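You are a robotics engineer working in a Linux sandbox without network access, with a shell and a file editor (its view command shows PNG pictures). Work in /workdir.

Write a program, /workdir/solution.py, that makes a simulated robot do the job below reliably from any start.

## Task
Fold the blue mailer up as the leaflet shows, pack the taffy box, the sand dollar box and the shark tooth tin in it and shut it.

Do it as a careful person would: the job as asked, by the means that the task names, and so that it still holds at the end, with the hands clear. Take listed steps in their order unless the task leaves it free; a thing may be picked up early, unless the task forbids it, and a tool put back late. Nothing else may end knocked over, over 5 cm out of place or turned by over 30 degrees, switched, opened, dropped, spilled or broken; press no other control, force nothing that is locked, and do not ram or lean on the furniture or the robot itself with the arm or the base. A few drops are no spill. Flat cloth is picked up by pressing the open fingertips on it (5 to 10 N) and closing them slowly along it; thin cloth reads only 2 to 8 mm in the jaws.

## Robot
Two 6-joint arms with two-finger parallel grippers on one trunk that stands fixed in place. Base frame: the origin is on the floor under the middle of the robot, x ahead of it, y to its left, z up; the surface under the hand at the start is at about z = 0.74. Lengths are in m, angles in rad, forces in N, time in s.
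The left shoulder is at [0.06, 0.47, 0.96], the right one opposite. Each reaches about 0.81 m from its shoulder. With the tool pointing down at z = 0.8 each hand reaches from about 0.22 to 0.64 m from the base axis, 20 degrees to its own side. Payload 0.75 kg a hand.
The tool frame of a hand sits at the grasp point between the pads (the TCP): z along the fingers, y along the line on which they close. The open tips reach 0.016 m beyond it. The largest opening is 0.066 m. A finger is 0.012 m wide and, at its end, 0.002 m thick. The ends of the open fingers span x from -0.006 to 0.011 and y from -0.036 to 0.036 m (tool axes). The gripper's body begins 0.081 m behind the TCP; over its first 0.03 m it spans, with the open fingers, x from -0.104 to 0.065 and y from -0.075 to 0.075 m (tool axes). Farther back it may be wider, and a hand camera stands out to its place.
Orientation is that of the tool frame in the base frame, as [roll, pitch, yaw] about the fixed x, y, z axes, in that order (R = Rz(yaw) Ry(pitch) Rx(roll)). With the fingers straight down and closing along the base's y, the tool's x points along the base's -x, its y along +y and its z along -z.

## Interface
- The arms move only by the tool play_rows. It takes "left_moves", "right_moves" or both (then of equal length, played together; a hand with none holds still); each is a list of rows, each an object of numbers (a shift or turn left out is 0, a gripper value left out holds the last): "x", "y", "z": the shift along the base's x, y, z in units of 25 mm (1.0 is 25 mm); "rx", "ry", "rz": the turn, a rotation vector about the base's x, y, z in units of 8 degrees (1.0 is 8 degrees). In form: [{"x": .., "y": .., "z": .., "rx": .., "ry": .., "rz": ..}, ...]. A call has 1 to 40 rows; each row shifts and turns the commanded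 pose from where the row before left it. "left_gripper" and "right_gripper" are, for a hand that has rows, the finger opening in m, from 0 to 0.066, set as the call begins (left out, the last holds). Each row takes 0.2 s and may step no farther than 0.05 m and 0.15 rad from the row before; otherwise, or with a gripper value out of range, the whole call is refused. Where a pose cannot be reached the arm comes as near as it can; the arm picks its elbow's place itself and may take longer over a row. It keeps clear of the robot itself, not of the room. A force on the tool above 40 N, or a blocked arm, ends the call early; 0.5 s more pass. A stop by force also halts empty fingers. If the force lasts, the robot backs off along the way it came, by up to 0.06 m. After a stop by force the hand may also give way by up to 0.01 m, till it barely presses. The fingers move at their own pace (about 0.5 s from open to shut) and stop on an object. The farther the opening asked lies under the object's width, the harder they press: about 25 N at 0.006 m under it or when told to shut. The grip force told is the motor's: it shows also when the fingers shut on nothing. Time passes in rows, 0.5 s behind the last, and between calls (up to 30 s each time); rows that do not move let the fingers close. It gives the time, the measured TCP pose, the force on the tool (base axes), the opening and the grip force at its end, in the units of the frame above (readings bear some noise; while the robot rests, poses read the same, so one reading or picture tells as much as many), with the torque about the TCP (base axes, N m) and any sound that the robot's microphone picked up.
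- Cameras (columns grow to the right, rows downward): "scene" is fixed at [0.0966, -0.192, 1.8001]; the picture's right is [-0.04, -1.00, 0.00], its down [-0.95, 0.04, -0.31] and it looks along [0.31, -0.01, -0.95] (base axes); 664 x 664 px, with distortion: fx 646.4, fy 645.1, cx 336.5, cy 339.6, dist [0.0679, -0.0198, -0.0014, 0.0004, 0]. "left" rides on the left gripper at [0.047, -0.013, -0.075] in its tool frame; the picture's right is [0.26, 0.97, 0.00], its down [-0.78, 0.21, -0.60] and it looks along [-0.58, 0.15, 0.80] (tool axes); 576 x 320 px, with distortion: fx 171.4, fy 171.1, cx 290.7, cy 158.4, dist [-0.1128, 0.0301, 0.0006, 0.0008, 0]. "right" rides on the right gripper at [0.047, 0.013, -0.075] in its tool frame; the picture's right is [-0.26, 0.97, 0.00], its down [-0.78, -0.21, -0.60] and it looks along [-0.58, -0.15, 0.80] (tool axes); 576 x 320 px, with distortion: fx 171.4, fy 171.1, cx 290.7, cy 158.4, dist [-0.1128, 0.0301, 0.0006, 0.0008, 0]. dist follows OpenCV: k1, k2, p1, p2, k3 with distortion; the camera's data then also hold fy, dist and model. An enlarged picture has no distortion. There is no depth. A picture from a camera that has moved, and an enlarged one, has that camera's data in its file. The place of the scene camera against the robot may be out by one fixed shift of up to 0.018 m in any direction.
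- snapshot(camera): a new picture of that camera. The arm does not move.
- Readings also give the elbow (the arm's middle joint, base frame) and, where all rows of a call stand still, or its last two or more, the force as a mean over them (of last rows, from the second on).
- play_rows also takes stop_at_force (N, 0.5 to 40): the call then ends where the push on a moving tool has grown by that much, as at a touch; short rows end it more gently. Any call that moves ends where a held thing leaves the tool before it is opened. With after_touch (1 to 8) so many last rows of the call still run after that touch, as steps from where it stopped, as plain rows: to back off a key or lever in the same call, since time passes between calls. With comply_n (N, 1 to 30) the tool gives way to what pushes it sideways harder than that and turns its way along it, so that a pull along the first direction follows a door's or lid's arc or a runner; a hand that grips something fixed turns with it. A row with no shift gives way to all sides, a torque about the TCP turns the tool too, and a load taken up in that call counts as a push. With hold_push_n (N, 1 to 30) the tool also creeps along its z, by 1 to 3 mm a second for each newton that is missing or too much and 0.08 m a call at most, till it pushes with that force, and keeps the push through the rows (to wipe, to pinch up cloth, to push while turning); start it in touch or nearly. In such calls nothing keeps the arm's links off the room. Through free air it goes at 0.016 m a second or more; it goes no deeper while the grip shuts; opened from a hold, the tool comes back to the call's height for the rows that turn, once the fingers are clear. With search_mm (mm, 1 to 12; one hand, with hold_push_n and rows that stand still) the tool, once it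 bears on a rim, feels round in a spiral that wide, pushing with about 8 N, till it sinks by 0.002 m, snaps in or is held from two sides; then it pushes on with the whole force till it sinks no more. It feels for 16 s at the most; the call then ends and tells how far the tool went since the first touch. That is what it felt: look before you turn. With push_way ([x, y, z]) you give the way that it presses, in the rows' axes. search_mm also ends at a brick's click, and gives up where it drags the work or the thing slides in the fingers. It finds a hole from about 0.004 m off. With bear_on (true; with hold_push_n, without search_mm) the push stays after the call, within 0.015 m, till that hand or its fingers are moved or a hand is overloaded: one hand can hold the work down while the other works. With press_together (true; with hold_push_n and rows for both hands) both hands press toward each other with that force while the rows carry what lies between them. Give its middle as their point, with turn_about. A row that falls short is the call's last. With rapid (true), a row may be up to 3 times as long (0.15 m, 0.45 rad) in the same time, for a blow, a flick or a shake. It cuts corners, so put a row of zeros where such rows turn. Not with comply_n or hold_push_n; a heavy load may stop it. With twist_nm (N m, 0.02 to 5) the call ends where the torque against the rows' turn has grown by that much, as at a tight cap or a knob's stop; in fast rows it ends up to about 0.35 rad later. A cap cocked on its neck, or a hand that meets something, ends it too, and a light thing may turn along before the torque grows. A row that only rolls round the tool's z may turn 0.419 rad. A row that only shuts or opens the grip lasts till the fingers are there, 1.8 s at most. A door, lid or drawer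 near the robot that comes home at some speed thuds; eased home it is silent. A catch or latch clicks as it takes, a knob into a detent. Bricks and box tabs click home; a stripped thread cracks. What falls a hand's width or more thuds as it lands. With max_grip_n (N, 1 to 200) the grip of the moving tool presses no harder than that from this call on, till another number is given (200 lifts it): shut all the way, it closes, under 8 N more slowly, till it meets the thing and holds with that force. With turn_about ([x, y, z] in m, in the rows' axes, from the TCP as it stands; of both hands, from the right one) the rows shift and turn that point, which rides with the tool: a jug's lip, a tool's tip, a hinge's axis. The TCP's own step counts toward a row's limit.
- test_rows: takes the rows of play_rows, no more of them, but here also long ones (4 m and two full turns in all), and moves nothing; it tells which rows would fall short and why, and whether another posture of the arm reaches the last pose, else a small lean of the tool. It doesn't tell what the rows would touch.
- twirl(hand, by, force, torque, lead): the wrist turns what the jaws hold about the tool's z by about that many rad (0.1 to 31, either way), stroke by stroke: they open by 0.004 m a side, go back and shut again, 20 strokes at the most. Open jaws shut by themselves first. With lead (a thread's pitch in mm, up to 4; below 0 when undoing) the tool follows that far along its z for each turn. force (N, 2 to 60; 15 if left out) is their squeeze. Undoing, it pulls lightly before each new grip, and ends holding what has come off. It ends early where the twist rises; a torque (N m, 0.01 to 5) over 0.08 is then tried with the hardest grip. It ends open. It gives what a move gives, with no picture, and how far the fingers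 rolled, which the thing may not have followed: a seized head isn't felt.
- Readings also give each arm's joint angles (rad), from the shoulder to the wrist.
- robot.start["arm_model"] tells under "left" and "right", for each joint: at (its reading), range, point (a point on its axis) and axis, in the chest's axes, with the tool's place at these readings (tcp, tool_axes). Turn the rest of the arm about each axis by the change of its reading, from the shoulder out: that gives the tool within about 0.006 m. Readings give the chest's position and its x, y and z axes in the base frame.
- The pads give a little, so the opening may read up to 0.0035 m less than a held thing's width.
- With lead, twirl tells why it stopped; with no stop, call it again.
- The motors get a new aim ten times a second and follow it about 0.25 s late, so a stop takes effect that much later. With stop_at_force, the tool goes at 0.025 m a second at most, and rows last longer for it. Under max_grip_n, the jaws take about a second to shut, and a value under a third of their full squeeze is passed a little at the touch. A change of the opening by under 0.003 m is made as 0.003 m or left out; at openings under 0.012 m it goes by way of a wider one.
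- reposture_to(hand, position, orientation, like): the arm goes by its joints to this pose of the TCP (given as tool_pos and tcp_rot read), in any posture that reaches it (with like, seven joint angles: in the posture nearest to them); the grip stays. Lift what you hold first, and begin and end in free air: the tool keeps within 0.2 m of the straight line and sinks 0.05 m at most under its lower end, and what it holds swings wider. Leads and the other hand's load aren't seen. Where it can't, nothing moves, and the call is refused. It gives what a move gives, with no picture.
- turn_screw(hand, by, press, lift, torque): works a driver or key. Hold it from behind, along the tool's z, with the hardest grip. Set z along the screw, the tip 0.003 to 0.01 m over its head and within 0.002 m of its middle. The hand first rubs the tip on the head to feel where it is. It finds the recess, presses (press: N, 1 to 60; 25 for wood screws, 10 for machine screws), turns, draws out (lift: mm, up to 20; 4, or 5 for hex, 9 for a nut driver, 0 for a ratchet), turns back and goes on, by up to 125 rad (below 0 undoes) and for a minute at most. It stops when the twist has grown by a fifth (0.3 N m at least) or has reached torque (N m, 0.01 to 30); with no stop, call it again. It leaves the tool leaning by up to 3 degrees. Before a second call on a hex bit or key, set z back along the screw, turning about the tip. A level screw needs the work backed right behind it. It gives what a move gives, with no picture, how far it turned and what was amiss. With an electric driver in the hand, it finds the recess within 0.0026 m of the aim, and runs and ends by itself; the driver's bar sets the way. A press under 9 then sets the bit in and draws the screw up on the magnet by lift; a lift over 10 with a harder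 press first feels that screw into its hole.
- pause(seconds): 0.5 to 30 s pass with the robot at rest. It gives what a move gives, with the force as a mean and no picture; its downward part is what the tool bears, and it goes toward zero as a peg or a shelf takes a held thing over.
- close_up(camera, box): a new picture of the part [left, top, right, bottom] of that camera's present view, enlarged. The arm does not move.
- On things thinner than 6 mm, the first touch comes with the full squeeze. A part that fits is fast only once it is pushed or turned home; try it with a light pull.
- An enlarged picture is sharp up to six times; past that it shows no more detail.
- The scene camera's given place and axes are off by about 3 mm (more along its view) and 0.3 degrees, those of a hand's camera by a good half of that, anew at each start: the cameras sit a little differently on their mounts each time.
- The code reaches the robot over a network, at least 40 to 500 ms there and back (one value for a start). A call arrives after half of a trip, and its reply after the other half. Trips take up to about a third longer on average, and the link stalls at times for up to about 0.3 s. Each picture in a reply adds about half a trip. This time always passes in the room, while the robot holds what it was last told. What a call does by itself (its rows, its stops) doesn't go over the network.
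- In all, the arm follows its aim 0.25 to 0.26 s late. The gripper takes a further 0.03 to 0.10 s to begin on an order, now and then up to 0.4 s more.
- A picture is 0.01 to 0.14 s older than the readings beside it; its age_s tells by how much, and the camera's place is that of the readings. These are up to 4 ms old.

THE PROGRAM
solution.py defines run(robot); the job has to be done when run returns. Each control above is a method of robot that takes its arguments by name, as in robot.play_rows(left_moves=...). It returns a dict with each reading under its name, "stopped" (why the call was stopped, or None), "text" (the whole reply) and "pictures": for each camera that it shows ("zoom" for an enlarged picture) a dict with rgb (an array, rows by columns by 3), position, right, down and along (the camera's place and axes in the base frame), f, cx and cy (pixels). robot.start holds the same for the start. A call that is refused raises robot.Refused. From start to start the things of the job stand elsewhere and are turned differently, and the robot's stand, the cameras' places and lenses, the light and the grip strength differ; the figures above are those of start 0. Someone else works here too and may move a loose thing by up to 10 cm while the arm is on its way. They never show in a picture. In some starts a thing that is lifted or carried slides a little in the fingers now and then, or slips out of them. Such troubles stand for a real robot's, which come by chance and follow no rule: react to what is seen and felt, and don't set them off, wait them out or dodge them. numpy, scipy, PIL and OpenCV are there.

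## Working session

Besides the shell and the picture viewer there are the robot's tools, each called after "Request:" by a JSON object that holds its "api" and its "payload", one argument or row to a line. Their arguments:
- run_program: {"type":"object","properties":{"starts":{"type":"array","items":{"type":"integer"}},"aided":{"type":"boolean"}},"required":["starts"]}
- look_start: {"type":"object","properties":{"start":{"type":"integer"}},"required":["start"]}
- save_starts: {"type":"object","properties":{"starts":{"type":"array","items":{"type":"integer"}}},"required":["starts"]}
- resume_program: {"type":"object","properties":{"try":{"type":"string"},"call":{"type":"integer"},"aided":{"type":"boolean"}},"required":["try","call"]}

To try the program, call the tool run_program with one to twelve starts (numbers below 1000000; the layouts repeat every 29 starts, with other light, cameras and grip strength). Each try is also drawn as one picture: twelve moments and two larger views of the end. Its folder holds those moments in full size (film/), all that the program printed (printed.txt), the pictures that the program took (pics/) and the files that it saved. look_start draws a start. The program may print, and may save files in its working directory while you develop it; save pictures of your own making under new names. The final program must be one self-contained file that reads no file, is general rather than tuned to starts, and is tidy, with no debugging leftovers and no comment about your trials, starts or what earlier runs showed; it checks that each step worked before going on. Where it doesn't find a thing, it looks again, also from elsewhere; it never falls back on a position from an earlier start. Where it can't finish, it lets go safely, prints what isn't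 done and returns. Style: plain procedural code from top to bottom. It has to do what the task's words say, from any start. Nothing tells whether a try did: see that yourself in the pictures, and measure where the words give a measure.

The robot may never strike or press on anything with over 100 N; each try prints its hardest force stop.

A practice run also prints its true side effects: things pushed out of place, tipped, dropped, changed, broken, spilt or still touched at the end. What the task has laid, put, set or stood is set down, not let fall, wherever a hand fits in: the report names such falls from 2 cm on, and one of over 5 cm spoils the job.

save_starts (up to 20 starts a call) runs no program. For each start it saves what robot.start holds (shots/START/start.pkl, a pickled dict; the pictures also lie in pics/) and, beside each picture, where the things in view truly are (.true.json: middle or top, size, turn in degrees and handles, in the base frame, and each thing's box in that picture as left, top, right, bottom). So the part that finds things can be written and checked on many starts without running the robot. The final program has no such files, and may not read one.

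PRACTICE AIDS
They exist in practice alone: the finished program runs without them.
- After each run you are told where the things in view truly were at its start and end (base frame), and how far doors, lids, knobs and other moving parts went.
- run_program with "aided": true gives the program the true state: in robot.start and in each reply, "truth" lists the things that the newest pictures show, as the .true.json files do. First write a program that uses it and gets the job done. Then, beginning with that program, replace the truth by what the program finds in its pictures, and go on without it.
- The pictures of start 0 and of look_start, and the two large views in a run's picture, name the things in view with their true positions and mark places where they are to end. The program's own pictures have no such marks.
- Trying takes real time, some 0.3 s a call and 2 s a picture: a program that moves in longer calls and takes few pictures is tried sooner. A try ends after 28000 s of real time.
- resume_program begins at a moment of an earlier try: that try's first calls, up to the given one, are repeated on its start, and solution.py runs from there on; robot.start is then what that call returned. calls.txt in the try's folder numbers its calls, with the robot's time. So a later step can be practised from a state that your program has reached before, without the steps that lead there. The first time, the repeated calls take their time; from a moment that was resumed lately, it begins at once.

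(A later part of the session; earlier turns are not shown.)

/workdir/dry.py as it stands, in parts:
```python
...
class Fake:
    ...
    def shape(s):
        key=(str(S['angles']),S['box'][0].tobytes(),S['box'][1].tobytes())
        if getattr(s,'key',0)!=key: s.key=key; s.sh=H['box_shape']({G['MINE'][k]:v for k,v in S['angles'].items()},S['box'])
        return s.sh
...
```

View /workdir/m1.png

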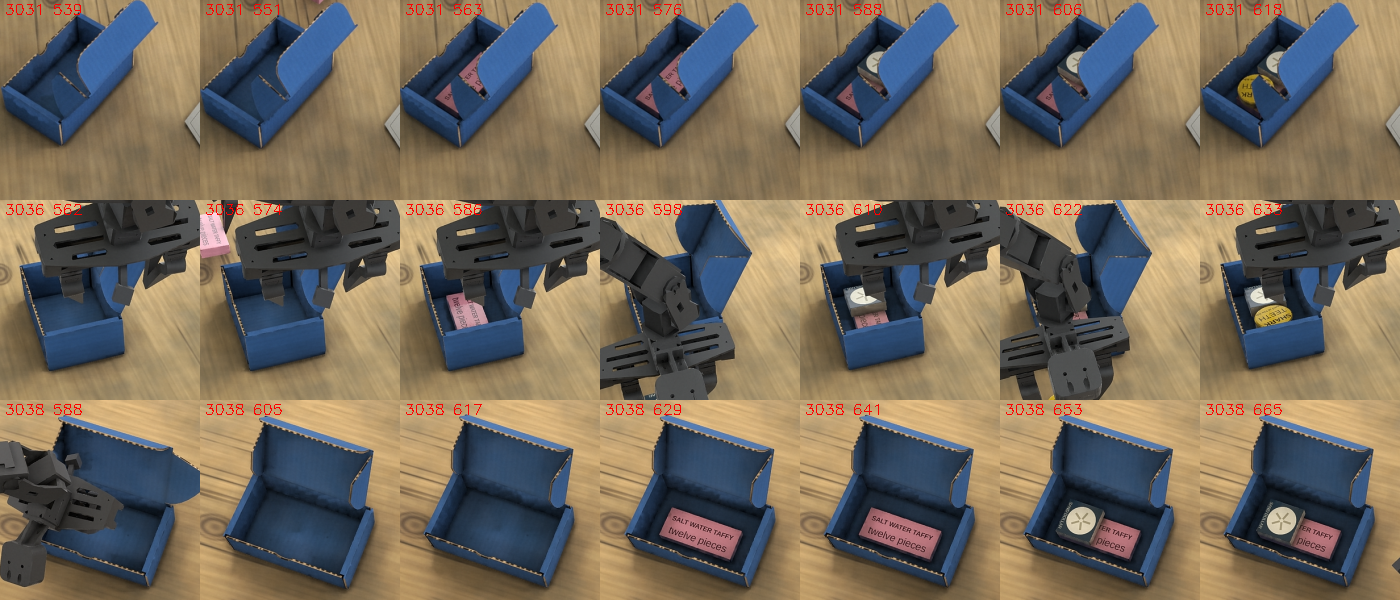

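```bash
cd /workdir; cmp solution.py old/final_4.py && python3 - <<'E'
import glob,cv2
fs=sorted(glob.glob('runs/090_start3038/pics/*_zoom.png'),key=lambda f:int(f.split('/')[-1].split('_')[0]))
i=cv2.imread(fs[-7]); h=i.shape[0]; cv2.imwrite('m2.png',cv2.resize(i[int(h*.27):int(h*.8),int(h*.22):int(h*.75)],(240,240),interpolation=cv2.INTER_AREA))
E
```

```text
(no output)
```

View /workdir/m2.png

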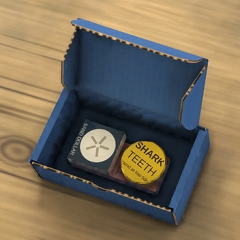

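Request:
{"api": "run_program", "payload": {
  "starts": [3040,3041,3042,3043,3044,3045,3046,3047,3048,3049]
}}

```text
start 3040: the program ran to its end; ended at 1042 s after 647 calls; force stops 0; side effects: none; picture: runs/091_start3040/film.png
truly, at the start (base frame, m): blue mailer middle [0.395, 0.095, 0.741], turned -115.0 degrees; taffy box middle [0.581, 0.286, 0.748], turned 21.0 degrees; blue mailer inside top [0.399, 0.093, 0.743], turned -115.0 degrees; sand dollar box middle [0.63, -0.153, 0.748], turned 25.0 degrees; shark tooth tin middle [0.668, -0.305, 0.748], turned -69.0 degrees; blue mailer front wall middle [0.323, 0.129, 0.741], turned to 0.0 degrees (shut 90.0, open 0.0); blue mailer left front ear middle [0.369, 0.226, 0.741], turned to -0.0 degrees (shut 90.0, open 0.0); blue mailer right front ear middle [0.278, 0.031, 0.741], turned to -0.0 degrees (shut 90.0, open 0.0); blue mailer left outer wall middle [0.445, 0.201, 0.741], turned to -0.0 degrees (shut 90.0, open 0.0); blue mailer left wall top middle [0.458, 0.231, 0.741], turned to -0.0 degrees (shut 90.0, open 0.0); blue mailer right outer wall middle [0.346, -0.012, 0.741], turned to -0.0 degrees (shut 90.0, open 0.0); blue mailer back wall middle [0.469, 0.061, 0.741], turned to -0.0 degrees (shut 90.0, open 0.0); blue mailer left inner wall middle [0.472, 0.259, 0.741], turned to -0.0 degrees (shut 90.0, open 0.0); blue mailer right wall top middle [0.332, -0.041, 0.741], turned to -0.0 degrees (shut 90.0, open 0.0); blue mailer left back ear middle [0.512, 0.159, 0.741], turned to 0.0 degrees (shut 90.0, open 0.0); blue mailer right back ear middle [0.422, -0.036, 0.741], turned to 0.0 degrees (shut 90.0, open 0.0)
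truly, at the end (base frame, m): blue mailer middle [0.389, 0.003, 0.742], turned -91.0 degrees; blue mailer left wall top middle [0.391, 0.088, 0.799], turned to 92.8 degrees (shut 90.0, open 0.0); blue mailer right wall top middle [0.387, -0.082, 0.799], turned to 94.9 degrees (shut 90.0, open 0.0); blue mailer left outer wall middle [0.391, 0.091, 0.771], turned to 89.5 degrees (shut 90.0, open 0.0); blue mailer right outer wall middle [0.387, -0.086, 0.771], turned to 89.5 degrees (shut 90.0, open 0.0); blue mailer left front ear middle [0.361, 0.089, 0.769], turned to 89.4 degrees (shut 90.0, open 0.0); blue mailer left inner wall middle [0.391, 0.084, 0.771], turned to 86.5 degrees (shut 90.0, open 0.0); blue mailer left lid wing middle [0.392, 0.078, 0.776], turned to 95.4 degrees (shut 90.0, open 0.0); blue mailer right inner wall middle [0.387, -0.079, 0.771], turned to 84.3 degrees (shut 90.0, open 0.0); blue mailer right lid wing middle [0.388, -0.071, 0.776], turned to 98.5 degrees (shut 90.0, open 0.0); blue mailer lid middle [0.389, 0.003, 0.797], turned to 91.5 degrees (shut 90.0, open 0.0); blue mailer front wall middle [0.337, 0.004, 0.77], turned to 89.3 degrees (shut 90.0, open 0.0); blue mailer tuck flap middle [0.34, 0.004, 0.769], turned to 88.1 degrees (shut 90.0, open 0.0); blue mailer back wall middle [0.44, 0.002, 0.771], turned to 91.1 degrees (shut 90.0, open 0.0)
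truly, parts that move: blue mailer front wall turns from 90 (shut) to 0 (open) degrees: 0 at the start, 0 to 149.9 on the way, 89.3 at the end; blue mailer left front ear turns from 90 (shut) to 0 (open) degrees: -0 at the start, -40.6 to 160.1 on the way, 89.4 at the end; blue mailer right front ear turns from 90 (shut) to 0 (open) degrees: -0 at the start, -40.6 to 158.1 on the way, 89.4 at the end; blue mailer left outer wall turns from 90 (shut) to 0 (open) degrees: -0 at the start, -0 to 90.4 on the way, 89.5 at the end; blue mailer left wall top turns from 90 (shut) to 0 (open) degrees: -0 at the start, -0 to 98.1 on the way, 92.8 at the end; blue mailer right outer wall turns from 90 (shut) to 0 (open) degrees: -0 at the start, -0 to 90.4 on the way, 89.5 at the end; blue mailer back wall turns from 90 (shut) to 0 (open) degrees: -0 at the start, -0 to 148.9 on the way, 91.1 at the end; blue mailer left inner wall turns from 90 (shut) to 0 (open) degrees: -0 at the start, -0.1 to 110.6 on the way, 86.5 at the end

start 3041: the program ran to its end; ended at 1285 s after 634 calls; force stops 0; side effects: none; picture: runs/091_start3041/film.png
truly, at the start (base frame, m): blue mailer middle [0.274, 0.008, 0.741], turned -80.0 degrees; taffy box middle [0.453, 0.275, 0.748], turned -115.0 degrees; blue mailer inside top [0.278, 0.009, 0.743], turned -80.0 degrees; sand dollar box middle [0.388, -0.289, 0.748], turned 31.0 degrees; shark tooth tin middle [0.29, -0.278, 0.748], turned -130.0 degrees; blue mailer left back ear middle [0.332, 0.128, 0.741], turned to 0.0 degrees (shut 90.0, open 0.0); blue mailer left outer wall middle [0.253, 0.123, 0.741], turned to -0.0 degrees (shut 90.0, open 0.0); blue mailer left lid wing middle [0.413, 0.133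, 0.741], turned to 0.0 degrees (shut 90.0, open 0.0); blue mailer left wall top middle [0.247, 0.155, 0.741], turned to -0.0 degrees (shut 90.0, open 0.0); blue mailer left inner wall middle [0.241, 0.186, 0.741], turned to -0.0 degrees (shut 90.0, open 0.0); blue mailer back wall middle [0.353, 0.023, 0.741], turned to -0.0 degrees (shut 90.0, open 0.0); blue mailer lid middle [0.431, 0.037, 0.741], turned to -0.0 degrees (shut 90.0, open 0.0); blue mailer left front ear middle [0.177, 0.099, 0.741], turned to -0.0 degrees (shut 90.0, open 0.0); blue mailer tuck flap middle [0.505, 0.051, 0.741], turned to -0.0 degrees (shut 90.0, open 0.0); blue mailer front wall middle [0.195, -0.007, 0.741], turned to 0.0 degrees (shut 90.0, open 0.0); blue mailer right inner wall middle [0.307, -0.17, 0.741], turned to -0.0 degrees (shut 90.0, open 0.0)
truly, at the end (base frame, m): blue mailer middle [0.393, -0.002, 0.742], turned -90.0 degrees; blue mailer left wall top middle [0.393, 0.083, 0.799], turned to 92.1 degrees (shut 90.0, open 0.0); blue mailer right wall top middle [0.393, -0.087, 0.799], turned to 94.9 degrees (shut 90.0, open 0.0); blue mailer left outer wall middle [0.393, 0.087, 0.771], turned to 89.5 degrees (shut 90.0, open 0.0); blue mailer right outer wall middle [0.393, -0.09, 0.771], turned to 89.5 degrees (shut 90.0, open 0.0); blue mailer left inner wall middle [0.393, 0.08, 0.771], turned to 87.1 degrees (shut 90.0, open 0.0); blue mailer right inner wall middle [0.393, -0.083, 0.771], turned to 84.3 degrees (shut 90.0, open 0.0); blue mailer right front ear middle [0.364, -0.087, 0.769], turned to 89.4 degrees (shut 90.0, open 0.0); blue mailer left lid wing middle [0.394, 0.072, 0.776], turned to 98.2 degrees (shut 90.0, open 0.0); blue mailer right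 lid wing middle [0.394, -0.075, 0.776], turned to 99.6 degrees (shut 90.0, open 0.0); blue mailer lid middle [0.393, -0.002, 0.797], turned to 91.5 degrees (shut 90.0, open 0.0); leaflet middle [0.686, -0.294, 0.873], turned -97.0 degrees; blue mailer back wall middle [0.444, -0.002, 0.771], turned to 91.1 degrees (shut 90.0, open 0.0); blue mailer tuck flap middle [0.344, -0.002, 0.77], turned to 88.1 degrees (shut 90.0, open 0.0); blue mailer front wall middle [0.341, -0.002, 0.77], turned to 89.3 degrees (shut 90.0, open 0.0)
truly, parts that move: blue mailer left back ear turns from 90 (shut) to 0 (open) degrees: 0 at the start, -28.1 to 149.5 on the way, 89.5 at the end; blue mailer left outer wall turns from 90 (shut) to 0 (open) degrees: -0 at the start, -0 to 90.5 on the way, 89.5 at the end; blue mailer left lid wing turns from 90 (shut) to 0 (open) degrees: 0 at the start, -23.5 to 170.1 on the way, 98.2 at the end; blue mailer left wall top turns from 90 (shut) to 0 (open) degrees: -0 at the start, -1 to 98.2 on the way, 92.1 at the end; blue mailer left inner wall turns from 90 (shut) to 0 (open) degrees: -0 at the start, -0 to 111.3 on the way, 87.1 at the end; blue mailer back wall turns from 90 (shut) to 0 (open) degrees: -0 at the start, -0 to 147.1 on the way, 91.1 at the end; blue mailer lid turns from 90 (shut) to 0 (open) degrees: -0 at the start, -47.6 to 91.5 on the way, 91.5 at the end; blue mailer left front ear turns from 90 (shut) to 0 (open) degrees: -0 at the start, -27.9 to 158.1 on the way, 89.4 at the end

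start 3042: the program ran to its end; ended at 1131 s after 672 calls; force stops 0; side effects: none; picture: runs/091_start3042/film.png
truly, at the start (base frame, m): blue mailer middle [0.347, -0.045, 0.741], turned -101.0 degrees; taffy box middle [0.61, 0.284, 0.748], turned 18.0 degrees; blue mailer inside top [0.351, -0.046, 0.743], turned -101.0 degrees; sand dollar box middle [0.623, -0.247, 0.748], turned -130.0 degrees; shark tooth tin middle [0.416, -0.274, 0.748], turned 100.0 degrees; blue mailer left outer wall middle [0.37, 0.07, 0.741], turned to -0.0 degrees (shut 90.0, open 0.0); blue mailer left wall top middle [0.376, 0.102, 0.741], turned to -0.0 degrees (shut 90.0, open 0.0); blue mailer left front ear middle [0.29, 0.075, 0.741], turned to -0.0 degrees (shut 90.0, open 0.0); blue mailer left inner wall middle [0.382, 0.132, 0.741], turned to -0.0 degrees (shut 90.0, open 0.0); blue mailer left back ear middle [0.445, 0.045, 0.741], turned to 0.0 degrees (shut 90.0, open 0.0); blue mailer front wall middle [0.268, -0.03, 0.741], turned to 0.0 degrees (shut 90.0, open 0.0); blue mailer right back ear middle [0.404, -0.166, 0.741], turned to 0.0 degrees (shut 90.0, open 0.0); blue mailer right lid wing middle [0.485, -0.173, 0.741], turned to 0.0 degrees (shut 90.0, open 0.0); blue mailer right inner wall middle [0.312, -0.223, 0.741], turned to -0.0 degrees (shut 90.0, open 0.0); blue mailer back wall middle [0.426, -0.061, 0.741], turned to -0.0 degrees (shut 90.0, open 0.0); blue mailer right wall top middle [0.318, -0.192, 0.741], turned to -0.0 degrees (shut 90.0, open 0.0)
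truly, at the end (base frame, m): blue mailer middle [0.391, -0.008, 0.742], turned -94.0 degrees; blue mailer right wall top middle [0.385, -0.093, 0.799], turned to 95.0 degrees (shut 90.0, open 0.0); blue mailer left wall top middle [0.397, 0.077, 0.8], turned to 85.2 degrees (shut 90.0, open 0.0); blue mailer right outer wall middle [0.385, -0.096, 0.771], turned to 89.5 degrees (shut 90.0, open 0.0); blue mailer right inner wall middle [0.385, -0.089, 0.771], turned to 84.3 degrees (shut 90.0, open 0.0); blue mailer right lid wing middle [0.387, -0.082, 0.776], turned to 98.6 degrees (shut 90.0, open 0.0); blue mailer right front ear middle [0.356, -0.091, 0.769], turned to 89.4 degrees (shut 90.0, open 0.0); blue mailer left outer wall middle [0.398, 0.08, 0.771], turned to 89.5 degrees (shut 90.0, open 0.0); blue mailer left inner wall middle [0.397, 0.073, 0.772], turned to 94.1 degrees (shut 90.0, open 0.0); blue mailer left lid wing middle [0.398, 0.066, 0.776], turned to 98.6 degrees (shut 90.0, open 0.0); blue mailer lid middle [0.392, -0.008, 0.797], turned to 91.5 degrees (shut 90.0, open 0.0); blue mailer back wall middle [0.442, -0.012, 0.771], turned to 91.1 degrees (shut 90.0, open 0.0); blue mailer tuck flap middle [0.343, -0.005, 0.769], turned to 88.0 degrees (shut 90.0, open 0.0); blue mailer front wall middle [0.339, -0.004, 0.77], turned to 89.3 degrees (shut 90.0, open 0.0)
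truly, parts that move: blue mailer left outer wall turns from 90 (shut) to 0 (open) degrees: -0 at the start, -0 to 90.4 on the way, 89.5 at the end; blue mailer left wall top turns from 90 (shut) to 0 (open) degrees: -0 at the start, -0 to 98.1 on the way, 85.2 at the end; blue mailer left front ear turns from 90 (shut) to 0 (open) degrees: -0 at the start, -31.9 to 157.2 on the way, 89.4 at the end; blue mailer left inner wall turns from 90 (shut) to 0 (open) degrees: -0 at the start, -0.1 to 109.9 on the way, 94.1 at the end; blue mailer left back ear turns from 90 (shut) to 0 (open) degrees: 0 at the start, -45.7 to 154.8 on the way, 89.4 at the end; blue mailer front wall turns from 90 (shut) to 0 (open) degrees: 0 at the start, 0 to 147.9 on the way, 89.3 at the end; blue mailer right back ear turns from 90 (shut) to 0 (open) degrees: 0 at the start, -45.7 to 151.2 on the way, 89.4 at the end; blue mailer right lid wing turns from 90 (shut) to 0 (open) degrees: 0 at the start, -0.1 to 172 on the way, 98.6 at the end
setting the sand dollar box aside: stopped in row 3 (right hand): the force on the tool changed by as much as was asked; the commanded pose now lies on the row's line, as far along as the tool got

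start 3043: the program ran to its end; ended at 1033 s after 657 calls; force stops 1, the hardest at 40 N; side effects: none; picture: runs/091_start3043/film.png
truly, at the start (base frame, m): blue mailer middle [0.368, 0.108, 0.741], turned -78.0 degrees; taffy box middle [0.703, 0.233, 0.748], turned 163.0 degrees; blue mailer inside top [0.372, 0.109, 0.743], turned -78.0 degrees; sand dollar box middle [0.389, -0.179, 0.748], turned -145.0 degrees; shark tooth tin middle [0.299, -0.105, 0.748], turned 8.0 degrees; blue mailer right inner wall middle [0.407, -0.069, 0.741], turned to -0.0 degrees (shut 90.0, open 0.0); blue mailer right front ear middle [0.314, -0.013, 0.741], turned to -0.0 degrees (shut 90.0, open 0.0); blue mailer right wall top middle [0.4, -0.038, 0.741], turned to -0.0 degrees (shut 90.0, open 0.0); blue mailer right outer wall middle [0.393, -0.006, 0.741], turned to -0.0 degrees (shut 90.0, open 0.0); blue mailer front wall middle [0.29, 0.091, 0.741], turned to 0.0 degrees (shut 90.0, open 0.0); blue mailer left front ear middle [0.268, 0.196, 0.741], turned to -0.0 degrees (shut 90.0, open 0.0); blue mailer right back ear middle [0.468, 0.02, 0.741], turned to 0.0 degrees (shut 90.0, open 0.0); blue mailer left outer wall middle [0.343, 0.223, 0.741], turned to -0.0 degrees (shut 90.0, open 0.0); blue mailer left wall top middle [0.336, 0.255, 0.741], turned to -0.0 degrees (shut 90.0, open 0.0); blue mailer back wall middle [0.447, 0.126, 0.741], turned to -0.0 degrees (shut 90.0, open 0.0); blue mailer left back ear middle [0.422, 0.23, 0.741], turned to 0.0 degrees (shut 90.0, open 0.0)
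truly, at the end (base frame, m): blue mailer middle [0.385, 0.0, 0.742], turned -88.0 degrees; blue mailer left wall top middle [0.382, 0.086, 0.799], turned to 93.9 degrees (shut 90.0, open 0.0); blue mailer right wall top middle [0.387, -0.085, 0.799], turned to 95.0 degrees (shut 90.0, open 0.0); blue mailer left outer wall middle [0.382, 0.089, 0.771], turned to 89.5 degrees (shut 90.0, open 0.0); blue mailer right outer wall middle [0.388, -0.088, 0.771], turned to 89.5 degrees (shut 90.0, open 0.0); blue mailer left lid wing middle [0.383, 0.075, 0.777], turned to 96.0 degrees (shut 90.0, open 0.0); blue mailer left inner wall middle [0.382, 0.082, 0.771], turned to 85.4 degrees (shut 90.0, open 0.0); blue mailer right front ear middle [0.358, -0.086, 0.769], turned to 89.4 degrees (shut 90.0, open 0.0); blue mailer right inner wall middle [0.387, -0.081, 0.771], turned to 84.5 degrees (shut 90.0, open 0.0); blue mailer right lid wing middle [0.388, -0.073, 0.777], turned to 98.6 degrees (shut 90.0, open 0.0); blue mailer lid middle [0.385, 0.0, 0.798], turned to 90.8 degrees (shut 90.0, open 0.0); blue mailer back wall middle [0.436, 0.002, 0.771], turned to 91.1 degrees (shut 90.0, open 0.0); blue mailer tuck flap middle [0.336, -0.001, 0.771], turned to 88.8 degrees (shut 90.0, open 0.0); leaflet middle [0.694, -0.239, 0.873], turned -99.0 degrees; blue mailer front wall middle [0.333, -0.001, 0.77], turned to 89.2 degrees (shut 90.0, open 0.0)
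truly, parts that move: blue mailer right inner wall turns from 90 (shut) to 0 (open) degrees: -0 at the start, -0.1 to 110.3 on the way, 84.5 at the end; blue mailer right front ear turns from 90 (shut) to 0 (open) degrees: -0 at the start, -31.1 to 159.2 on the way, 89.4 at the end; blue mailer right wall top turns from 90 (shut) to 0 (open) degrees: -0 at the start, -0.8 to 99.1 on the way, 95 at the end; blue mailer right outer wall turns from 90 (shut) to 0 (open) degrees: -0 at the start, -0 to 90.5 on the way, 89.5 at the end; blue mailer front wall turns from 90 (shut) to 0 (open) degrees: 0 at the start, 0 to 147.7 on the way, 89.2 at the end; blue mailer left front ear turns from 90 (shut) to 0 (open) degrees: -0 at the start, -31.1 to 159.2 on the way, 89.4 at the end; blue mailer right back ear turns from 90 (shut) to 0 (open) degrees: 0 at the start, -35.8 to 151 on the way, 89.4 at the end; blue mailer left outer wall turns from 90 (shut) to 0 (open) degrees: -0 at the start, -0 to 90.4 on the way, 89.5 at the end
folding the right ears: stopped in row 9 (left hand): the force on the tool passed its limit at 40 N (the readings are from after the stop); the commanded pose is now the measured one

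start 3044: the program ran to its end; ended at 1075 s after 676 calls; force stops 0; side effects: none; picture: runs/091_start3044/film.png
truly, at the start (base frame, m): blue mailer middle [0.432, 0.073, 0.741], turned 180.0 degrees; taffy box middle [0.357, 0.352, 0.748], turned -10.0 degrees; blue mailer inside top [0.432, 0.069, 0.743], turned 180.0 degrees; sand dollar box middle [0.305, -0.394, 0.748], turned 72.0 degrees; shark tooth tin middle [0.403, -0.299, 0.748], turned 14.0 degrees; blue mailer right lid wing middle [0.334, -0.087, 0.741], turned to 0.0 degrees (shut 90.0, open 0.0); blue mailer tuck flap middle [0.432, -0.162, 0.741], turned to -0.0 degrees (shut 90.0, open 0.0); blue mailer lid middle [0.432, -0.086, 0.741], turned to -0.0 degrees (shut 90.0, open 0.0); blue mailer right back ear middle [0.324, -0.006, 0.741], turned to 0.0 degrees (shut 90.0, open 0.0); blue mailer back wall middle [0.432, -0.008, 0.741], turned to -0.0 degrees (shut 90.0, open 0.0); blue mailer right inner wall middle [0.251, 0.073, 0.741], turned to -0.0 degrees (shut 90.0, open 0.0); blue mailer right wall top middle [0.282, 0.073, 0.741], turned to -0.0 degrees (shut 90.0, open 0.0); blue mailer left lid wing middle [0.53, -0.087, 0.741], turned to 0.0 degrees (shut 90.0, open 0.0); blue mailer right outer wall middle [0.314, 0.073, 0.741], turned to -0.0 degrees (shut 90.0, open 0.0); blue mailer right front ear middle [0.325, 0.152, 0.741], turned to -0.0 degrees (shut 90.0, open 0.0); blue mailer left back ear middle [0.539, -0.006, 0.741], turned to 0.0 degrees (shut 90.0, open 0.0)
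truly, at the end (base frame, m): blue mailer middle [0.389, 0.008, 0.742], turned -91.0 degrees; blue mailer left wall top middle [0.391, 0.093, 0.8], turned to 87.4 degrees (shut 90.0, open 0.0); blue mailer right wall top middle [0.388, -0.078, 0.799], turned to 95.0 degrees (shut 90.0, open 0.0); blue mailer left outer wall middle [0.391, 0.096, 0.771], turned to 89.5 degrees (shut 90.0, open 0.0); blue mailer left inner wall middle [0.391, 0.089, 0.772], turned to 91.9 degrees (shut 90.0, open 0.0); blue mailer left lid wing middle [0.392, 0.083, 0.776], turned to 95.1 degrees (shut 90.0, open 0.0); blue mailer right outer wall middle [0.388, -0.081, 0.771], turned to 89.5 degrees (shut 90.0, open 0.0); blue mailer right inner wall middle [0.388, -0.074, 0.771], turned to 84.3 degrees (shut 90.0, open 0.0); blue mailer right front ear middle [0.359, -0.077, 0.769], turned to 89.4 degrees (shut 90.0, open 0.0); blue mailer right lid wing middle [0.389, -0.066, 0.776], turned to 98.7 degrees (shut 90.0, open 0.0); blue mailer lid middle [0.39, 0.008, 0.797], turned to 91.5 degrees (shut 90.0, open 0.0); blue mailer front wall middle [0.337, 0.008, 0.77], turned to 89.3 degrees (shut 90.0, open 0.0); blue mailer tuck flap middle [0.34, 0.008, 0.77], turned to 88.1 degrees (shut 90.0, open 0.0); blue mailer back wall middle [0.44, 0.007, 0.771], turned to 91.1 degrees (shut 90.0, open 0.0); leaflet middle [0.709, -0.43, 0.873], turned -90.0 degrees
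truly, parts that move: blue mailer right lid wing turns from 90 (shut) to 0 (open) degrees: 0 at the start, 0 to 172 on the way, 98.7 at the end; blue mailer tuck flap turns from 90 (shut) to 0 (open) degrees: -0 at the start, -0 to 119 on the way, 88.1 at the end; blue mailer lid turns from 90 (shut) to 0 (open) degrees: -0 at the start, -50.9 to 91.5 on the way, 91.5 at the end; blue mailer right back ear turns from 90 (shut) to 0 (open) degrees: 0 at the start, -41.7 to 153.6 on the way, 89.5 at the end; blue mailer back wall turns from 90 (shut) to 0 (open) degrees: -0 at the start, -0 to 150.2 on the way, 91.1 at the end; blue mailer right inner wall turns from 90 (shut) to 0 (open) degrees: -0 at the start, -0 to 110.1 on the way, 84.3 at the end; blue mailer right wall top turns from 90 (shut) to 0 (open) degrees: -0 at the start, -0 to 99.4 on the way, 95 at the end; blue mailer left lid wing turns from 90 (shut) to 0 (open) degrees: 0 at the start, -25.9 to 166.7 on the way, 95.1 at the end
setting the taffy box aside: taffy box is not in the fingers
packing the taffy box: stopped in row 7 (left hand): the held thing left the tool; the commanded pose is now the measured one

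start 3045: the program ran to its end; ended at 1210 s after 635 calls; force stops 0; side effects: none; picture: runs/091_start3045/film.png
truly, at the start (base frame, m): blue mailer middle [0.372, -0.078, 0.741], turned -104.0 degrees; taffy box middle [0.661, 0.109, 0.748], turned -152.0 degrees; blue mailer inside top [0.376, -0.079, 0.743], turned -104.0 degrees; sand dollar box middle [0.573, -0.296, 0.748], turned 48.0 degrees; shark tooth tin middle [0.446, -0.342, 0.748], turned -26.0 degrees; blue mailer right inner wall middle [0.327, -0.254, 0.741], turned to -0.0 degrees (shut 90.0, open 0.0); blue mailer right back ear middle [0.422, -0.202, 0.741], turned to 0.0 degrees (shut 90.0, open 0.0); blue mailer right wall top middle [0.335, -0.223, 0.741], turned to -0.0 degrees (shut 90.0, open 0.0); blue mailer right lid wing middle [0.503, -0.213, 0.741], turned to 0.0 degrees (shut 90.0, open 0.0); blue mailer right outer wall middle [0.343, -0.192, 0.741], turned to -0.0 degrees (shut 90.0, open 0.0); blue mailer left front ear middle [0.323, 0.046, 0.741], turned to -0.0 degrees (shut 90.0, open 0.0); blue mailer left outer wall middle [0.402, 0.036, 0.741], turned to -0.0 degrees (shut 90.0, open 0.0); blue mailer left wall top middle [0.41, 0.067, 0.741], turned to -0.0 degrees (shut 90.0, open 0.0); blue mailer left inner wall middle [0.418, 0.098, 0.741], turned to -0.0 degrees (shut 90.0, open 0.0); blue mailer front wall middle [0.295, -0.058, 0.741], turned to 0.0 degrees (shut 90.0, open 0.0); blue mailer left back ear middle [0.476, 0.006, 0.741], turned to 0.0 degrees (shut 90.0, open 0.0)
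truly, at the end (base frame, m): blue mailer middle [0.391, 0.0, 0.741], turned -92.0 degrees; blue mailer left wall top middle [0.393, 0.085, 0.8], turned to 88.1 degrees (shut 90.0, open 0.0); blue mailer right wall top middle [0.389, -0.085, 0.799], turned to 94.6 degrees (shut 90.0, open 0.0); blue mailer left outer wall middle [0.393, 0.088, 0.771], turned to 89.5 degrees (shut 90.0, open 0.0); blue mailer right outer wall middle [0.388, -0.089, 0.771], turned to 89.5 degrees (shut 90.0, open 0.0); blue mailer left inner wall middle [0.393, 0.081, 0.772], turned to 91.2 degrees (shut 90.0, open 0.0); blue mailer left lid wing middle [0.394, 0.074, 0.776], turned to 97.0 degrees (shut 90.0, open 0.0); blue mailer right inner wall middle [0.389, -0.081, 0.771], turned to 84.6 degrees (shut 90.0, open 0.0); blue mailer right lid wing middle [0.39, -0.074, 0.776], turned to 99.6 degrees (shut 90.0, open 0.0); blue mailer right front ear middle [0.359, -0.084, 0.769], turned to 89.4 degrees (shut 90.0, open 0.0); blue mailer lid middle [0.391, 0.0, 0.797], turned to 91.5 degrees (shut 90.0, open 0.0); blue mailer front wall middle [0.339, 0.001, 0.77], turned to 89.3 degrees (shut 90.0, open 0.0); blue mailer tuck flap middle [0.342, 0.001, 0.769], turned to 88.1 degrees (shut 90.0, open 0.0); blue mailer back wall middle [0.442, -0.002, 0.771], turned to 91.1 degrees (shut 90.0, open 0.0); leaflet middle [0.737, -0.461, 0.873], turned -91.0 degrees
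truly, parts that move: blue mailer right inner wall turns from 90 (shut) to 0 (open) degrees: -0 at the start, -0.1 to 111.3 on the way, 84.6 at the end; blue mailer right back ear turns from 90 (shut) to 0 (open) degrees: 0 at the start, -38.2 to 154.9 on the way, 89.5 at the end; blue mailer right wall top turns from 90 (shut) to 0 (open) degrees: -0 at the start, -0.7 to 99.4 on the way, 94.6 at the end; blue mailer right lid wing turns from 90 (shut) to 0 (open) degrees: 0 at the start, -0.2 to 172 on the way, 99.6 at the end; blue mailer right outer wall turns from 90 (shut) to 0 (open) degrees: -0 at the start, -0 to 90.4 on the way, 89.5 at the end; blue mailer left front ear turns from 90 (shut) to 0 (open) degrees: -0 at the start, -40.7 to 161.2 on the way, 89.4 at the end; blue mailer left outer wall turns from 90 (shut) to 0 (open) degrees: -0 at the start, -0 to 90.5 on the way, 89.5 at the end; blue mailer left wall top turns from 90 (shut) to 0 (open) degrees: -0 at the start, -0 to 97.7 on the way, 88.1 at the end

start 3046: the program ran to its end; ended at 1061 s after 676 calls; force stops 0; side effects: none; picture: runs/091_start3046/film.png
truly, at the start (base frame, m): blue mailer middle [0.301, 0.025, 0.741], turned -98.0 degrees; taffy box middle [0.581, 0.207, 0.748], turned 9.0 degrees; blue mailer inside top [0.305, 0.024, 0.743], turned -98.0 degrees; sand dollar box middle [0.573, -0.121, 0.748], turned 35.0 degrees; shark tooth tin middle [0.399, -0.212, 0.748], turned -67.0 degrees; blue mailer left outer wall middle [0.317, 0.141, 0.741], turned to -0.0 degrees (shut 90.0, open 0.0); blue mailer left wall top middle [0.321, 0.173, 0.741], turned to -0.0 degrees (shut 90.0, open 0.0); blue mailer left back ear middle [0.394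, 0.121, 0.741], turned to 0.0 degrees (shut 90.0, open 0.0); blue mailer left inner wall middle [0.326, 0.205, 0.741], turned to -0.0 degrees (shut 90.0, open 0.0); blue mailer left front ear middle [0.237, 0.142, 0.741], turned to -0.0 degrees (shut 90.0, open 0.0); blue mailer back wall middle [0.381, 0.014, 0.741], turned to -0.0 degrees (shut 90.0, open 0.0); blue mailer right inner wall middle [0.276, -0.155, 0.741], turned to -0.0 degrees (shut 90.0, open 0.0); blue mailer right back ear middle [0.365, -0.092, 0.741], turned to 0.0 degrees (shut 90.0, open 0.0); blue mailer front wall middle [0.222, 0.036, 0.741], turned to 0.0 degrees (shut 90.0, open 0.0); blue mailer right wall top middle [0.281, -0.124, 0.741], turned to -0.0 degrees (shut 90.0, open 0.0); blue mailer left lid wing middle [0.473, 0.1, 0.741], turned to 0.0 degrees (shut 90.0, open 0.0)
truly, at the end (base frame, m): blue mailer middle [0.387, -0.007, 0.742], turned -91.0 degrees; blue mailer right wall top middle [0.385, -0.092, 0.799], turned to 95.0 degrees (shut 90.0, open 0.0); blue mailer left wall top middle [0.389, 0.078, 0.799], turned to 94.7 degrees (shut 90.0, open 0.0); blue mailer right outer wall middle [0.385, -0.096, 0.771], turned to 89.5 degrees (shut 90.0, open 0.0); blue mailer right inner wall middle [0.386, -0.089, 0.771], turned to 84.3 degrees (shut 90.0, open 0.0); blue mailer right lid wing middle [0.387, -0.081, 0.777], turned to 98.8 degrees (shut 90.0, open 0.0); blue mailer right front ear middle [0.356, -0.092, 0.769], turned to 89.4 degrees (shut 90.0, open 0.0); blue mailer left outer wall middle [0.389, 0.081, 0.771], turned to 89.5 degrees (shut 90.0, open 0.0); blue mailer left lid wing middle [0.39, 0.068, 0.777], turned to 93.5 degrees (shut 90.0, open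 0.0); blue mailer left inner wall middle [0.389, 0.074, 0.771], turned to 84.6 degrees (shut 90.0, open 0.0); blue mailer lid middle [0.388, -0.007, 0.798], turned to 90.7 degrees (shut 90.0, open 0.0); blue mailer back wall middle [0.438, -0.008, 0.771], turned to 91.1 degrees (shut 90.0, open 0.0); blue mailer tuck flap middle [0.339, -0.006, 0.771], turned to 88.9 degrees (shut 90.0, open 0.0); blue mailer front wall middle [0.336, -0.006, 0.77], turned to 89.3 degrees (shut 90.0, open 0.0); leaflet middle [0.749, -0.389, 0.873], turned -88.0 degrees
truly, parts that move: blue mailer left outer wall turns from 90 (shut) to 0 (open) degrees: -0 at the start, -0 to 90.5 on the way, 89.5 at the end; blue mailer left wall top turns from 90 (shut) to 0 (open) degrees: -0 at the start, -0.8 to 97.8 on the way, 94.7 at the end; blue mailer left back ear turns from 90 (shut) to 0 (open) degrees: 0 at the start, -38.8 to 152 on the way, 89.4 at the end; blue mailer left inner wall turns from 90 (shut) to 0 (open) degrees: -0 at the start, -0 to 109.8 on the way, 84.6 at the end; blue mailer left front ear turns from 90 (shut) to 0 (open) degrees: -0 at the start, -35.8 to 159.1 on the way, 89.4 at the end; blue mailer back wall turns from 90 (shut) to 0 (open) degrees: -0 at the start, -0 to 149.5 on the way, 91.1 at the end; blue mailer right inner wall turns from 90 (shut) to 0 (open) degrees: -0 at the start, -0.1 to 109.1 on the way, 84.3 at the end; blue mailer right back ear turns from 90 (shut) to 0 (open) degrees: 0 at the start, -38.8 to 154.7 on the way, 89.5 at the end
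packing the taffy box: stopped in row 1 (left hand): the held thing left the tool; the commanded pose is now the measured one

start 3047: the program ran to its end; ended at 1183 s after 657 calls; force stops 0; side effects: none; picture: runs/091_start3047/film.png
truly, at the start (base frame, m): blue mailer middle [0.338, -0.085, 0.741], turned -115.0 degrees; taffy box middle [0.454, 0.247, 0.748], turned -49.0 degrees; blue mailer inside top [0.342, -0.087, 0.743], turned -115.0 degrees; sand dollar box middle [0.36, -0.357, 0.748], turned -151.0 degrees; shark tooth tin middle [0.433, -0.461, 0.748], turned 50.0 degrees; blue mailer front wall middle [0.265, -0.051, 0.741], turned to 0.0 degrees (shut 90.0, open 0.0); blue mailer left front ear middle [0.312, 0.046, 0.741], turned to -0.0 degrees (shut 90.0, open 0.0); blue mailer left outer wall middle [0.388, 0.021, 0.741], turned to -0.0 degrees (shut 90.0, open 0.0); blue mailer left wall top middle [0.402, 0.051, 0.741], turned to -0.0 degrees (shut 90.0, open 0.0); blue mailer left inner wall middle [0.415, 0.079, 0.741], turned to -0.0 degrees (shut 90.0, open 0.0); blue mailer right lid wing middle [0.441, -0.242, 0.741], turned to 0.0 degrees (shut 90.0, open 0.0); blue mailer right back ear middle [0.364, -0.216, 0.741], turned to 0.0 degrees (shut 90.0, open 0.0); blue mailer right front ear middle [0.221, -0.149, 0.741], turned to -0.0 degrees (shut 90.0, open 0.0); blue mailer back wall middle [0.411, -0.119, 0.741], turned to -0.0 degrees (shut 90.0, open 0.0); blue mailer left back ear middle [0.455, -0.021, 0.741], turned to 0.0 degrees (shut 90.0, open 0.0); blue mailer right inner wall middle [0.261, -0.25, 0.741], turned to -0.0 degrees (shut 90.0, open 0.0)
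truly, at the end (base frame, m): blue mailer middle [0.395, -0.007, 0.742], turned -91.0 degrees; blue mailer right wall top middle [0.393, -0.092, 0.799], turned to 94.9 degrees (shut 90.0, open 0.0); blue mailer left wall top middle [0.396, 0.078, 0.8], turned to 85.5 degrees (shut 90.0, open 0.0); blue mailer right outer wall middle [0.393, -0.095, 0.771], turned to 89.5 degrees (shut 90.0, open 0.0); blue mailer left outer wall middle [0.396, 0.082, 0.771], turned to 89.5 degrees (shut 90.0, open 0.0); blue mailer right front ear middle [0.364, -0.092, 0.769], turned to 89.4 degrees (shut 90.0, open 0.0); blue mailer right inner wall middle [0.393, -0.088, 0.771], turned to 84.3 degrees (shut 90.0, open 0.0); blue mailer right lid wing middle [0.395, -0.08, 0.776], turned to 99.3 degrees (shut 90.0, open 0.0); blue mailer left inner wall middle [0.396, 0.075, 0.772], turned to 93.7 degrees (shut 90.0, open 0.0); blue mailer left lid wing middle [0.397, 0.07, 0.776], turned to 91.5 degrees (shut 90.0, open 0.0); blue mailer lid middle [0.395, -0.007, 0.797], turned to 91.4 degrees (shut 90.0, open 0.0); blue mailer front wall middle [0.343, -0.006, 0.77], turned to 89.2 degrees (shut 90.0, open 0.0); blue mailer tuck flap middle [0.346, -0.006, 0.769], turned to 88.1 degrees (shut 90.0, open 0.0); blue mailer back wall middle [0.446, -0.008, 0.771], turned to 91.2 degrees (shut 90.0, open 0.0); leaflet middle [0.669, -0.461, 0.873], turned -93.0 degrees
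truly, parts that move: blue mailer front wall turns from 90 (shut) to 0 (open) degrees: 0 at the start, 0 to 148 on the way, 89.2 at the end; blue mailer left front ear turns from 90 (shut) to 0 (open) degrees: -0 at the start, -32.5 to 158 on the way, 89.4 at the end; blue mailer left outer wall turns from 90 (shut) to 0 (open) degrees: -0 at the start, -0 to 90.4 on the way, 89.5 at the end; blue mailer left wall top turns from 90 (shut) to 0 (open) degrees: -0 at the start, -0.8 to 98.1 on the way, 85.5 at the end; blue mailer left inner wall turns from 90 (shut) to 0 (open) degrees: -0 at the start, -0 to 109.8 on the way, 93.7 at the end; blue mailer right lid wing turns from 90 (shut) to 0 (open) degrees: 0 at the start, -0.2 to 172 on the way, 99.3 at the end; blue mailer right back ear turns from 90 (shut) to 0 (open) degrees: 0 at the start, -46.2 to 156.1 on the way, 89.5 at the end; blue mailer right front ear turns from 90 (shut) to 0 (open) degrees: -0 at the start, -32.5 to 157.7 on the way, 89.4 at the end
setting the taffy box aside: stopped in row 7 (left hand): the held thing left the tool; the commanded pose is now the measured one

start 3048: the program ran to its end; ended at 1059 s after 629 calls; force stops 0; side effects: none; picture: runs/091_start3048/film.png
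truly, at the start (base frame, m): blue mailer middle [0.395, 0.098, 0.741], turned -62.0 degrees; taffy box middle [0.527, 0.357, 0.748], turned -113.0 degrees; blue mailer inside top [0.399, 0.1, 0.743], turned -62.0 degrees; sand dollar box middle [0.529, -0.196, 0.748], turned 26.0 degrees; shark tooth tin middle [0.426, -0.177, 0.748], turned -113.0 degrees; blue mailer left lid wing middle [0.491, 0.259, 0.741], turned to 0.0 degrees (shut 90.0, open 0.0); blue mailer right front ear middle [0.375, -0.033, 0.741], turned to -0.0 degrees (shut 90.0, open 0.0); blue mailer left back ear middle [0.415, 0.23, 0.741], turned to 0.0 degrees (shut 90.0, open 0.0); blue mailer right wall top middle [0.465, -0.034, 0.741], turned to -0.0 degrees (shut 90.0, open 0.0); blue mailer right inner wall middle [0.479, -0.062, 0.741], turned to -0.0 degrees (shut 90.0, open 0.0); blue mailer right outer wall middle [0.45, -0.006, 0.741], turned to -0.0 degrees (shut 90.0, open 0.0); blue mailer lid middle [0.536, 0.172, 0.741], turned to -0.0 degrees (shut 90.0, open 0.0); blue mailer left wall top middle [0.326, 0.231, 0.741], turned to -0.0 degrees (shut 90.0, open 0.0); blue mailer left inner wall middle [0.311, 0.259, 0.741], turned to -0.0 degrees (shut 90.0, open 0.0); blue mailer left outer wall middle [0.341, 0.202, 0.741], turned to -0.0 degrees (shut 90.0, open 0.0); blue mailer tuck flap middle [0.603, 0.207, 0.741], turned to -0.0 degrees (shut 90.0, open 0.0)
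truly, at the end (base frame, m): blue mailer middle [0.388, -0.008, 0.742], turned -90.0 degrees; blue mailer right wall top middle [0.388, -0.093, 0.799], turned to 94.9 degrees (shut 90.0, open 0.0); blue mailer left wall top middle [0.387, 0.077, 0.8], turned to 89.7 degrees (shut 90.0, open 0.0); blue mailer right outer wall middle [0.388, -0.097, 0.771], turned to 89.5 degrees (shut 90.0, open 0.0); blue mailer right inner wall middle [0.388, -0.089, 0.771], turned to 84.3 degrees (shut 90.0, open 0.0); blue mailer right front ear middle [0.359, -0.093, 0.769], turned to 89.4 degrees (shut 90.0, open 0.0); blue mailer right lid wing middle [0.389, -0.082, 0.776], turned to 98.9 degrees (shut 90.0, open 0.0); blue mailer left outer wall middle [0.387, 0.08, 0.771], turned to 89.5 degrees (shut 90.0, open 0.0); blue mailer left inner wall middle [0.387, 0.073, 0.771], turned to 89.6 degrees (shut 90.0, open 0.0); blue mailer left front ear middle [0.358, 0.077, 0.769], turned to 89.4 degrees (shut 90.0, open 0.0); blue mailer left lid wing middle [0.388, 0.067, 0.776], turned to 95.8 degrees (shut 90.0, open 0.0); blue mailer lid middle [0.388, -0.008, 0.797], turned to 91.5 degrees (shut 90.0, open 0.0); blue mailer back wall middle [0.439, -0.008, 0.771], turned to 91.1 degrees (shut 90.0, open 0.0); blue mailer tuck flap middle [0.339, -0.008, 0.77], turned to 88.1 degrees (shut 90.0, open 0.0); blue mailer front wall middle [0.336, -0.008, 0.77], turned to 89.3 degrees (shut 90.0, open 0.0); leaflet middle [0.796, -0.319, 0.873], turned -93.0 degrees
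truly, parts that move: blue mailer left lid wing turns from 90 (shut) to 0 (open) degrees: 0 at the start, -26.9 to 167.4 on the way, 95.8 at the end; blue mailer right front ear turns from 90 (shut) to 0 (open) degrees: -0 at the start, -35.7 to 158.9 on the way, 89.4 at the end; blue mailer left back ear turns from 90 (shut) to 0 (open) degrees: 0 at the start, -39.4 to 156 on the way, 89.5 at the end; blue mailer right wall top turns from 90 (shut) to 0 (open) degrees: -0 at the start, -0.8 to 98.3 on the way, 94.9 at the end; blue mailer right inner wall turns from 90 (shut) to 0 (open) degrees: -0 at the start, -0 to 109.5 on the way, 84.3 at the end; blue mailer right outer wall turns from 90 (shut) to 0 (open) degrees: -0 at the start, -0 to 90.4 on the way, 89.5 at the end; blue mailer lid turns from 90 (shut) to 0 (open) degrees: -0 at the start, -51.9 to 91.5 on the way, 91.5 at the end; blue mailer left wall top turns from 90 (shut) to 0 (open) degrees: -0 at the start, -0.1 to 98.2 on the way, 89.7 at the end

start 3049: the program ran to its end; ended at 1004 s after 615 calls; force stops 0; side effects: none; picture: runs/091_start3049/film.png
truly, at the start (base frame, m): blue mailer middle [0.362, 0.066, 0.741], turned -70.0 degrees; taffy box middle [0.662, 0.361, 0.748], turned -150.0 degrees; blue mailer inside top [0.365, 0.067, 0.743], turned -70.0 degrees; sand dollar box middle [0.605, -0.093, 0.748], turned 157.0 degrees; shark tooth tin middle [0.564, -0.316, 0.748], turned 138.0 degrees; blue mailer left outer wall middle [0.321, 0.176, 0.741], turned to -0.0 degrees (shut 90.0, open 0.0); blue mailer left wall top middle [0.31, 0.207, 0.741], turned to -0.0 degrees (shut 90.0, open 0.0); blue mailer left front ear middle [0.251,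 0.14, 0.741], turned to -0.0 degrees (shut 90.0, open 0.0); blue mailer left back ear middle [0.399, 0.194, 0.741], turned to 0.0 degrees (shut 90.0, open 0.0); blue mailer front wall middle [0.286, 0.039, 0.741], turned to 0.0 degrees (shut 90.0, open 0.0); blue mailer left inner wall middle [0.299, 0.236, 0.741], turned to -0.0 degrees (shut 90.0, open 0.0); blue mailer back wall middle [0.437, 0.094, 0.741], turned to -0.0 degrees (shut 90.0, open 0.0); blue mailer right front ear middle [0.324, -0.062, 0.741], turned to -0.0 degrees (shut 90.0, open 0.0); blue mailer right wall top middle [0.413, -0.075, 0.741], turned to -0.0 degrees (shut 90.0, open 0.0); blue mailer right inner wall middle [0.424, -0.104, 0.741], turned to -0.0 degrees (shut 90.0, open 0.0); blue mailer right outer wall middle [0.402, -0.044, 0.741], turned to -0.0 degrees (shut 90.0, open 0.0)
truly, at the end (base frame, m): blue mailer right wall top middle [0.385, -0.09, 0.799], turned to 94.8 degrees (shut 90.0, open 0.0); blue mailer left wall top middle [0.392, 0.08, 0.8], turned to 90.1 degrees (shut 90.0, open 0.0); blue mailer right outer wall middle [0.385, -0.094, 0.771], turned to 89.5 degrees (shut 90.0, open 0.0); blue mailer left outer wall middle [0.392, 0.083, 0.771], turned to 89.5 degrees (shut 90.0, open 0.0); blue mailer right inner wall middle [0.386, -0.087, 0.771], turned to 84.5 degrees (shut 90.0, open 0.0); blue mailer right lid wing middle [0.387, -0.079, 0.776], turned to 98.5 degrees (shut 90.0, open 0.0); blue mailer right front ear middle [0.356, -0.089, 0.769], turned to 89.4 degrees (shut 90.0, open 0.0); blue mailer left inner wall middle [0.392, 0.076, 0.771], turned to 89.2 degrees (shut 90.0, open 0.0); blue mailer left lid wing middle [0.393, 0.07, 0.776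], turned to 95.5 degrees (shut 90.0, open 0.0); blue mailer lid middle [0.389, -0.005, 0.797], turned to 91.5 degrees (shut 90.0, open 0.0); blue mailer back wall middle [0.44, -0.007, 0.771], turned to 91.1 degrees (shut 90.0, open 0.0); blue mailer tuck flap middle [0.34, -0.003, 0.769], turned to 88.1 degrees (shut 90.0, open 0.0); blue mailer front wall middle [0.337, -0.003, 0.77], turned to 89.3 degrees (shut 90.0, open 0.0); leaflet middle [0.78, -0.241, 0.873], turned -98.0 degrees
truly, parts that move: blue mailer left outer wall turns from 90 (shut) to 0 (open) degrees: -0 at the start, -0 to 90.5 on the way, 89.5 at the end; blue mailer left wall top turns from 90 (shut) to 0 (open) degrees: -0 at the start, -0.8 to 98.7 on the way, 90.1 at the end; blue mailer left front ear turns from 90 (shut) to 0 (open) degrees: -0 at the start, -31.4 to 161.4 on the way, 89.4 at the end; blue mailer left back ear turns from 90 (shut) to 0 (open) degrees: 0 at the start, -29.5 to 150 on the way, 89.4 at the end; blue mailer front wall turns from 90 (shut) to 0 (open) degrees: 0 at the start, 0 to 147.8 on the way, 89.3 at the end; blue mailer left inner wall turns from 90 (shut) to 0 (open) degrees: -0 at the start, -0.1 to 109.1 on the way, 89.2 at the end; blue mailer back wall turns from 90 (shut) to 0 (open) degrees: -0 at the start, -0 to 147.4 on the way, 91.1 at the end; blue mailer right front ear turns from 90 (shut) to 0 (open) degrees: -0 at the start, -31.4 to 159.5 on the way, 89.4 at the end
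```

```bash
cd /workdir && python3 - <<'E'
import glob,cv2,numpy as np
C=[]
for d in sorted(glob.glob('runs/091_*')):
    fs=sorted(glob.glob(d+'/pics/*_zoom.png'),key=lambda f:int(f.split('/')[-1].split('_')[0]))
    L=[]
    for k in (-7,-5,-1):
        i=cv2.imread(fs[k]); h=i.shape[0]; i=cv2.resize(i[int(h*.27):int(h*.8),int(h*.22):int(h*.75)],(220,220),interpolation=cv2.INTER_AREA); cv2.putText(i,d[-4:],(4,16),0,.55,(0,0,255),2); L.append(i)
    C.append(np.hstack(L))
cv2.imwrite('m1.png',np.vstack([np.hstack(C[k:k+2]) for k in range(0,10,2)]))
E
grep -l "Not done" runs/09[01]_*/printed.txt; cmp solution.py old/final_4.py && echo same
```

```text
same
```

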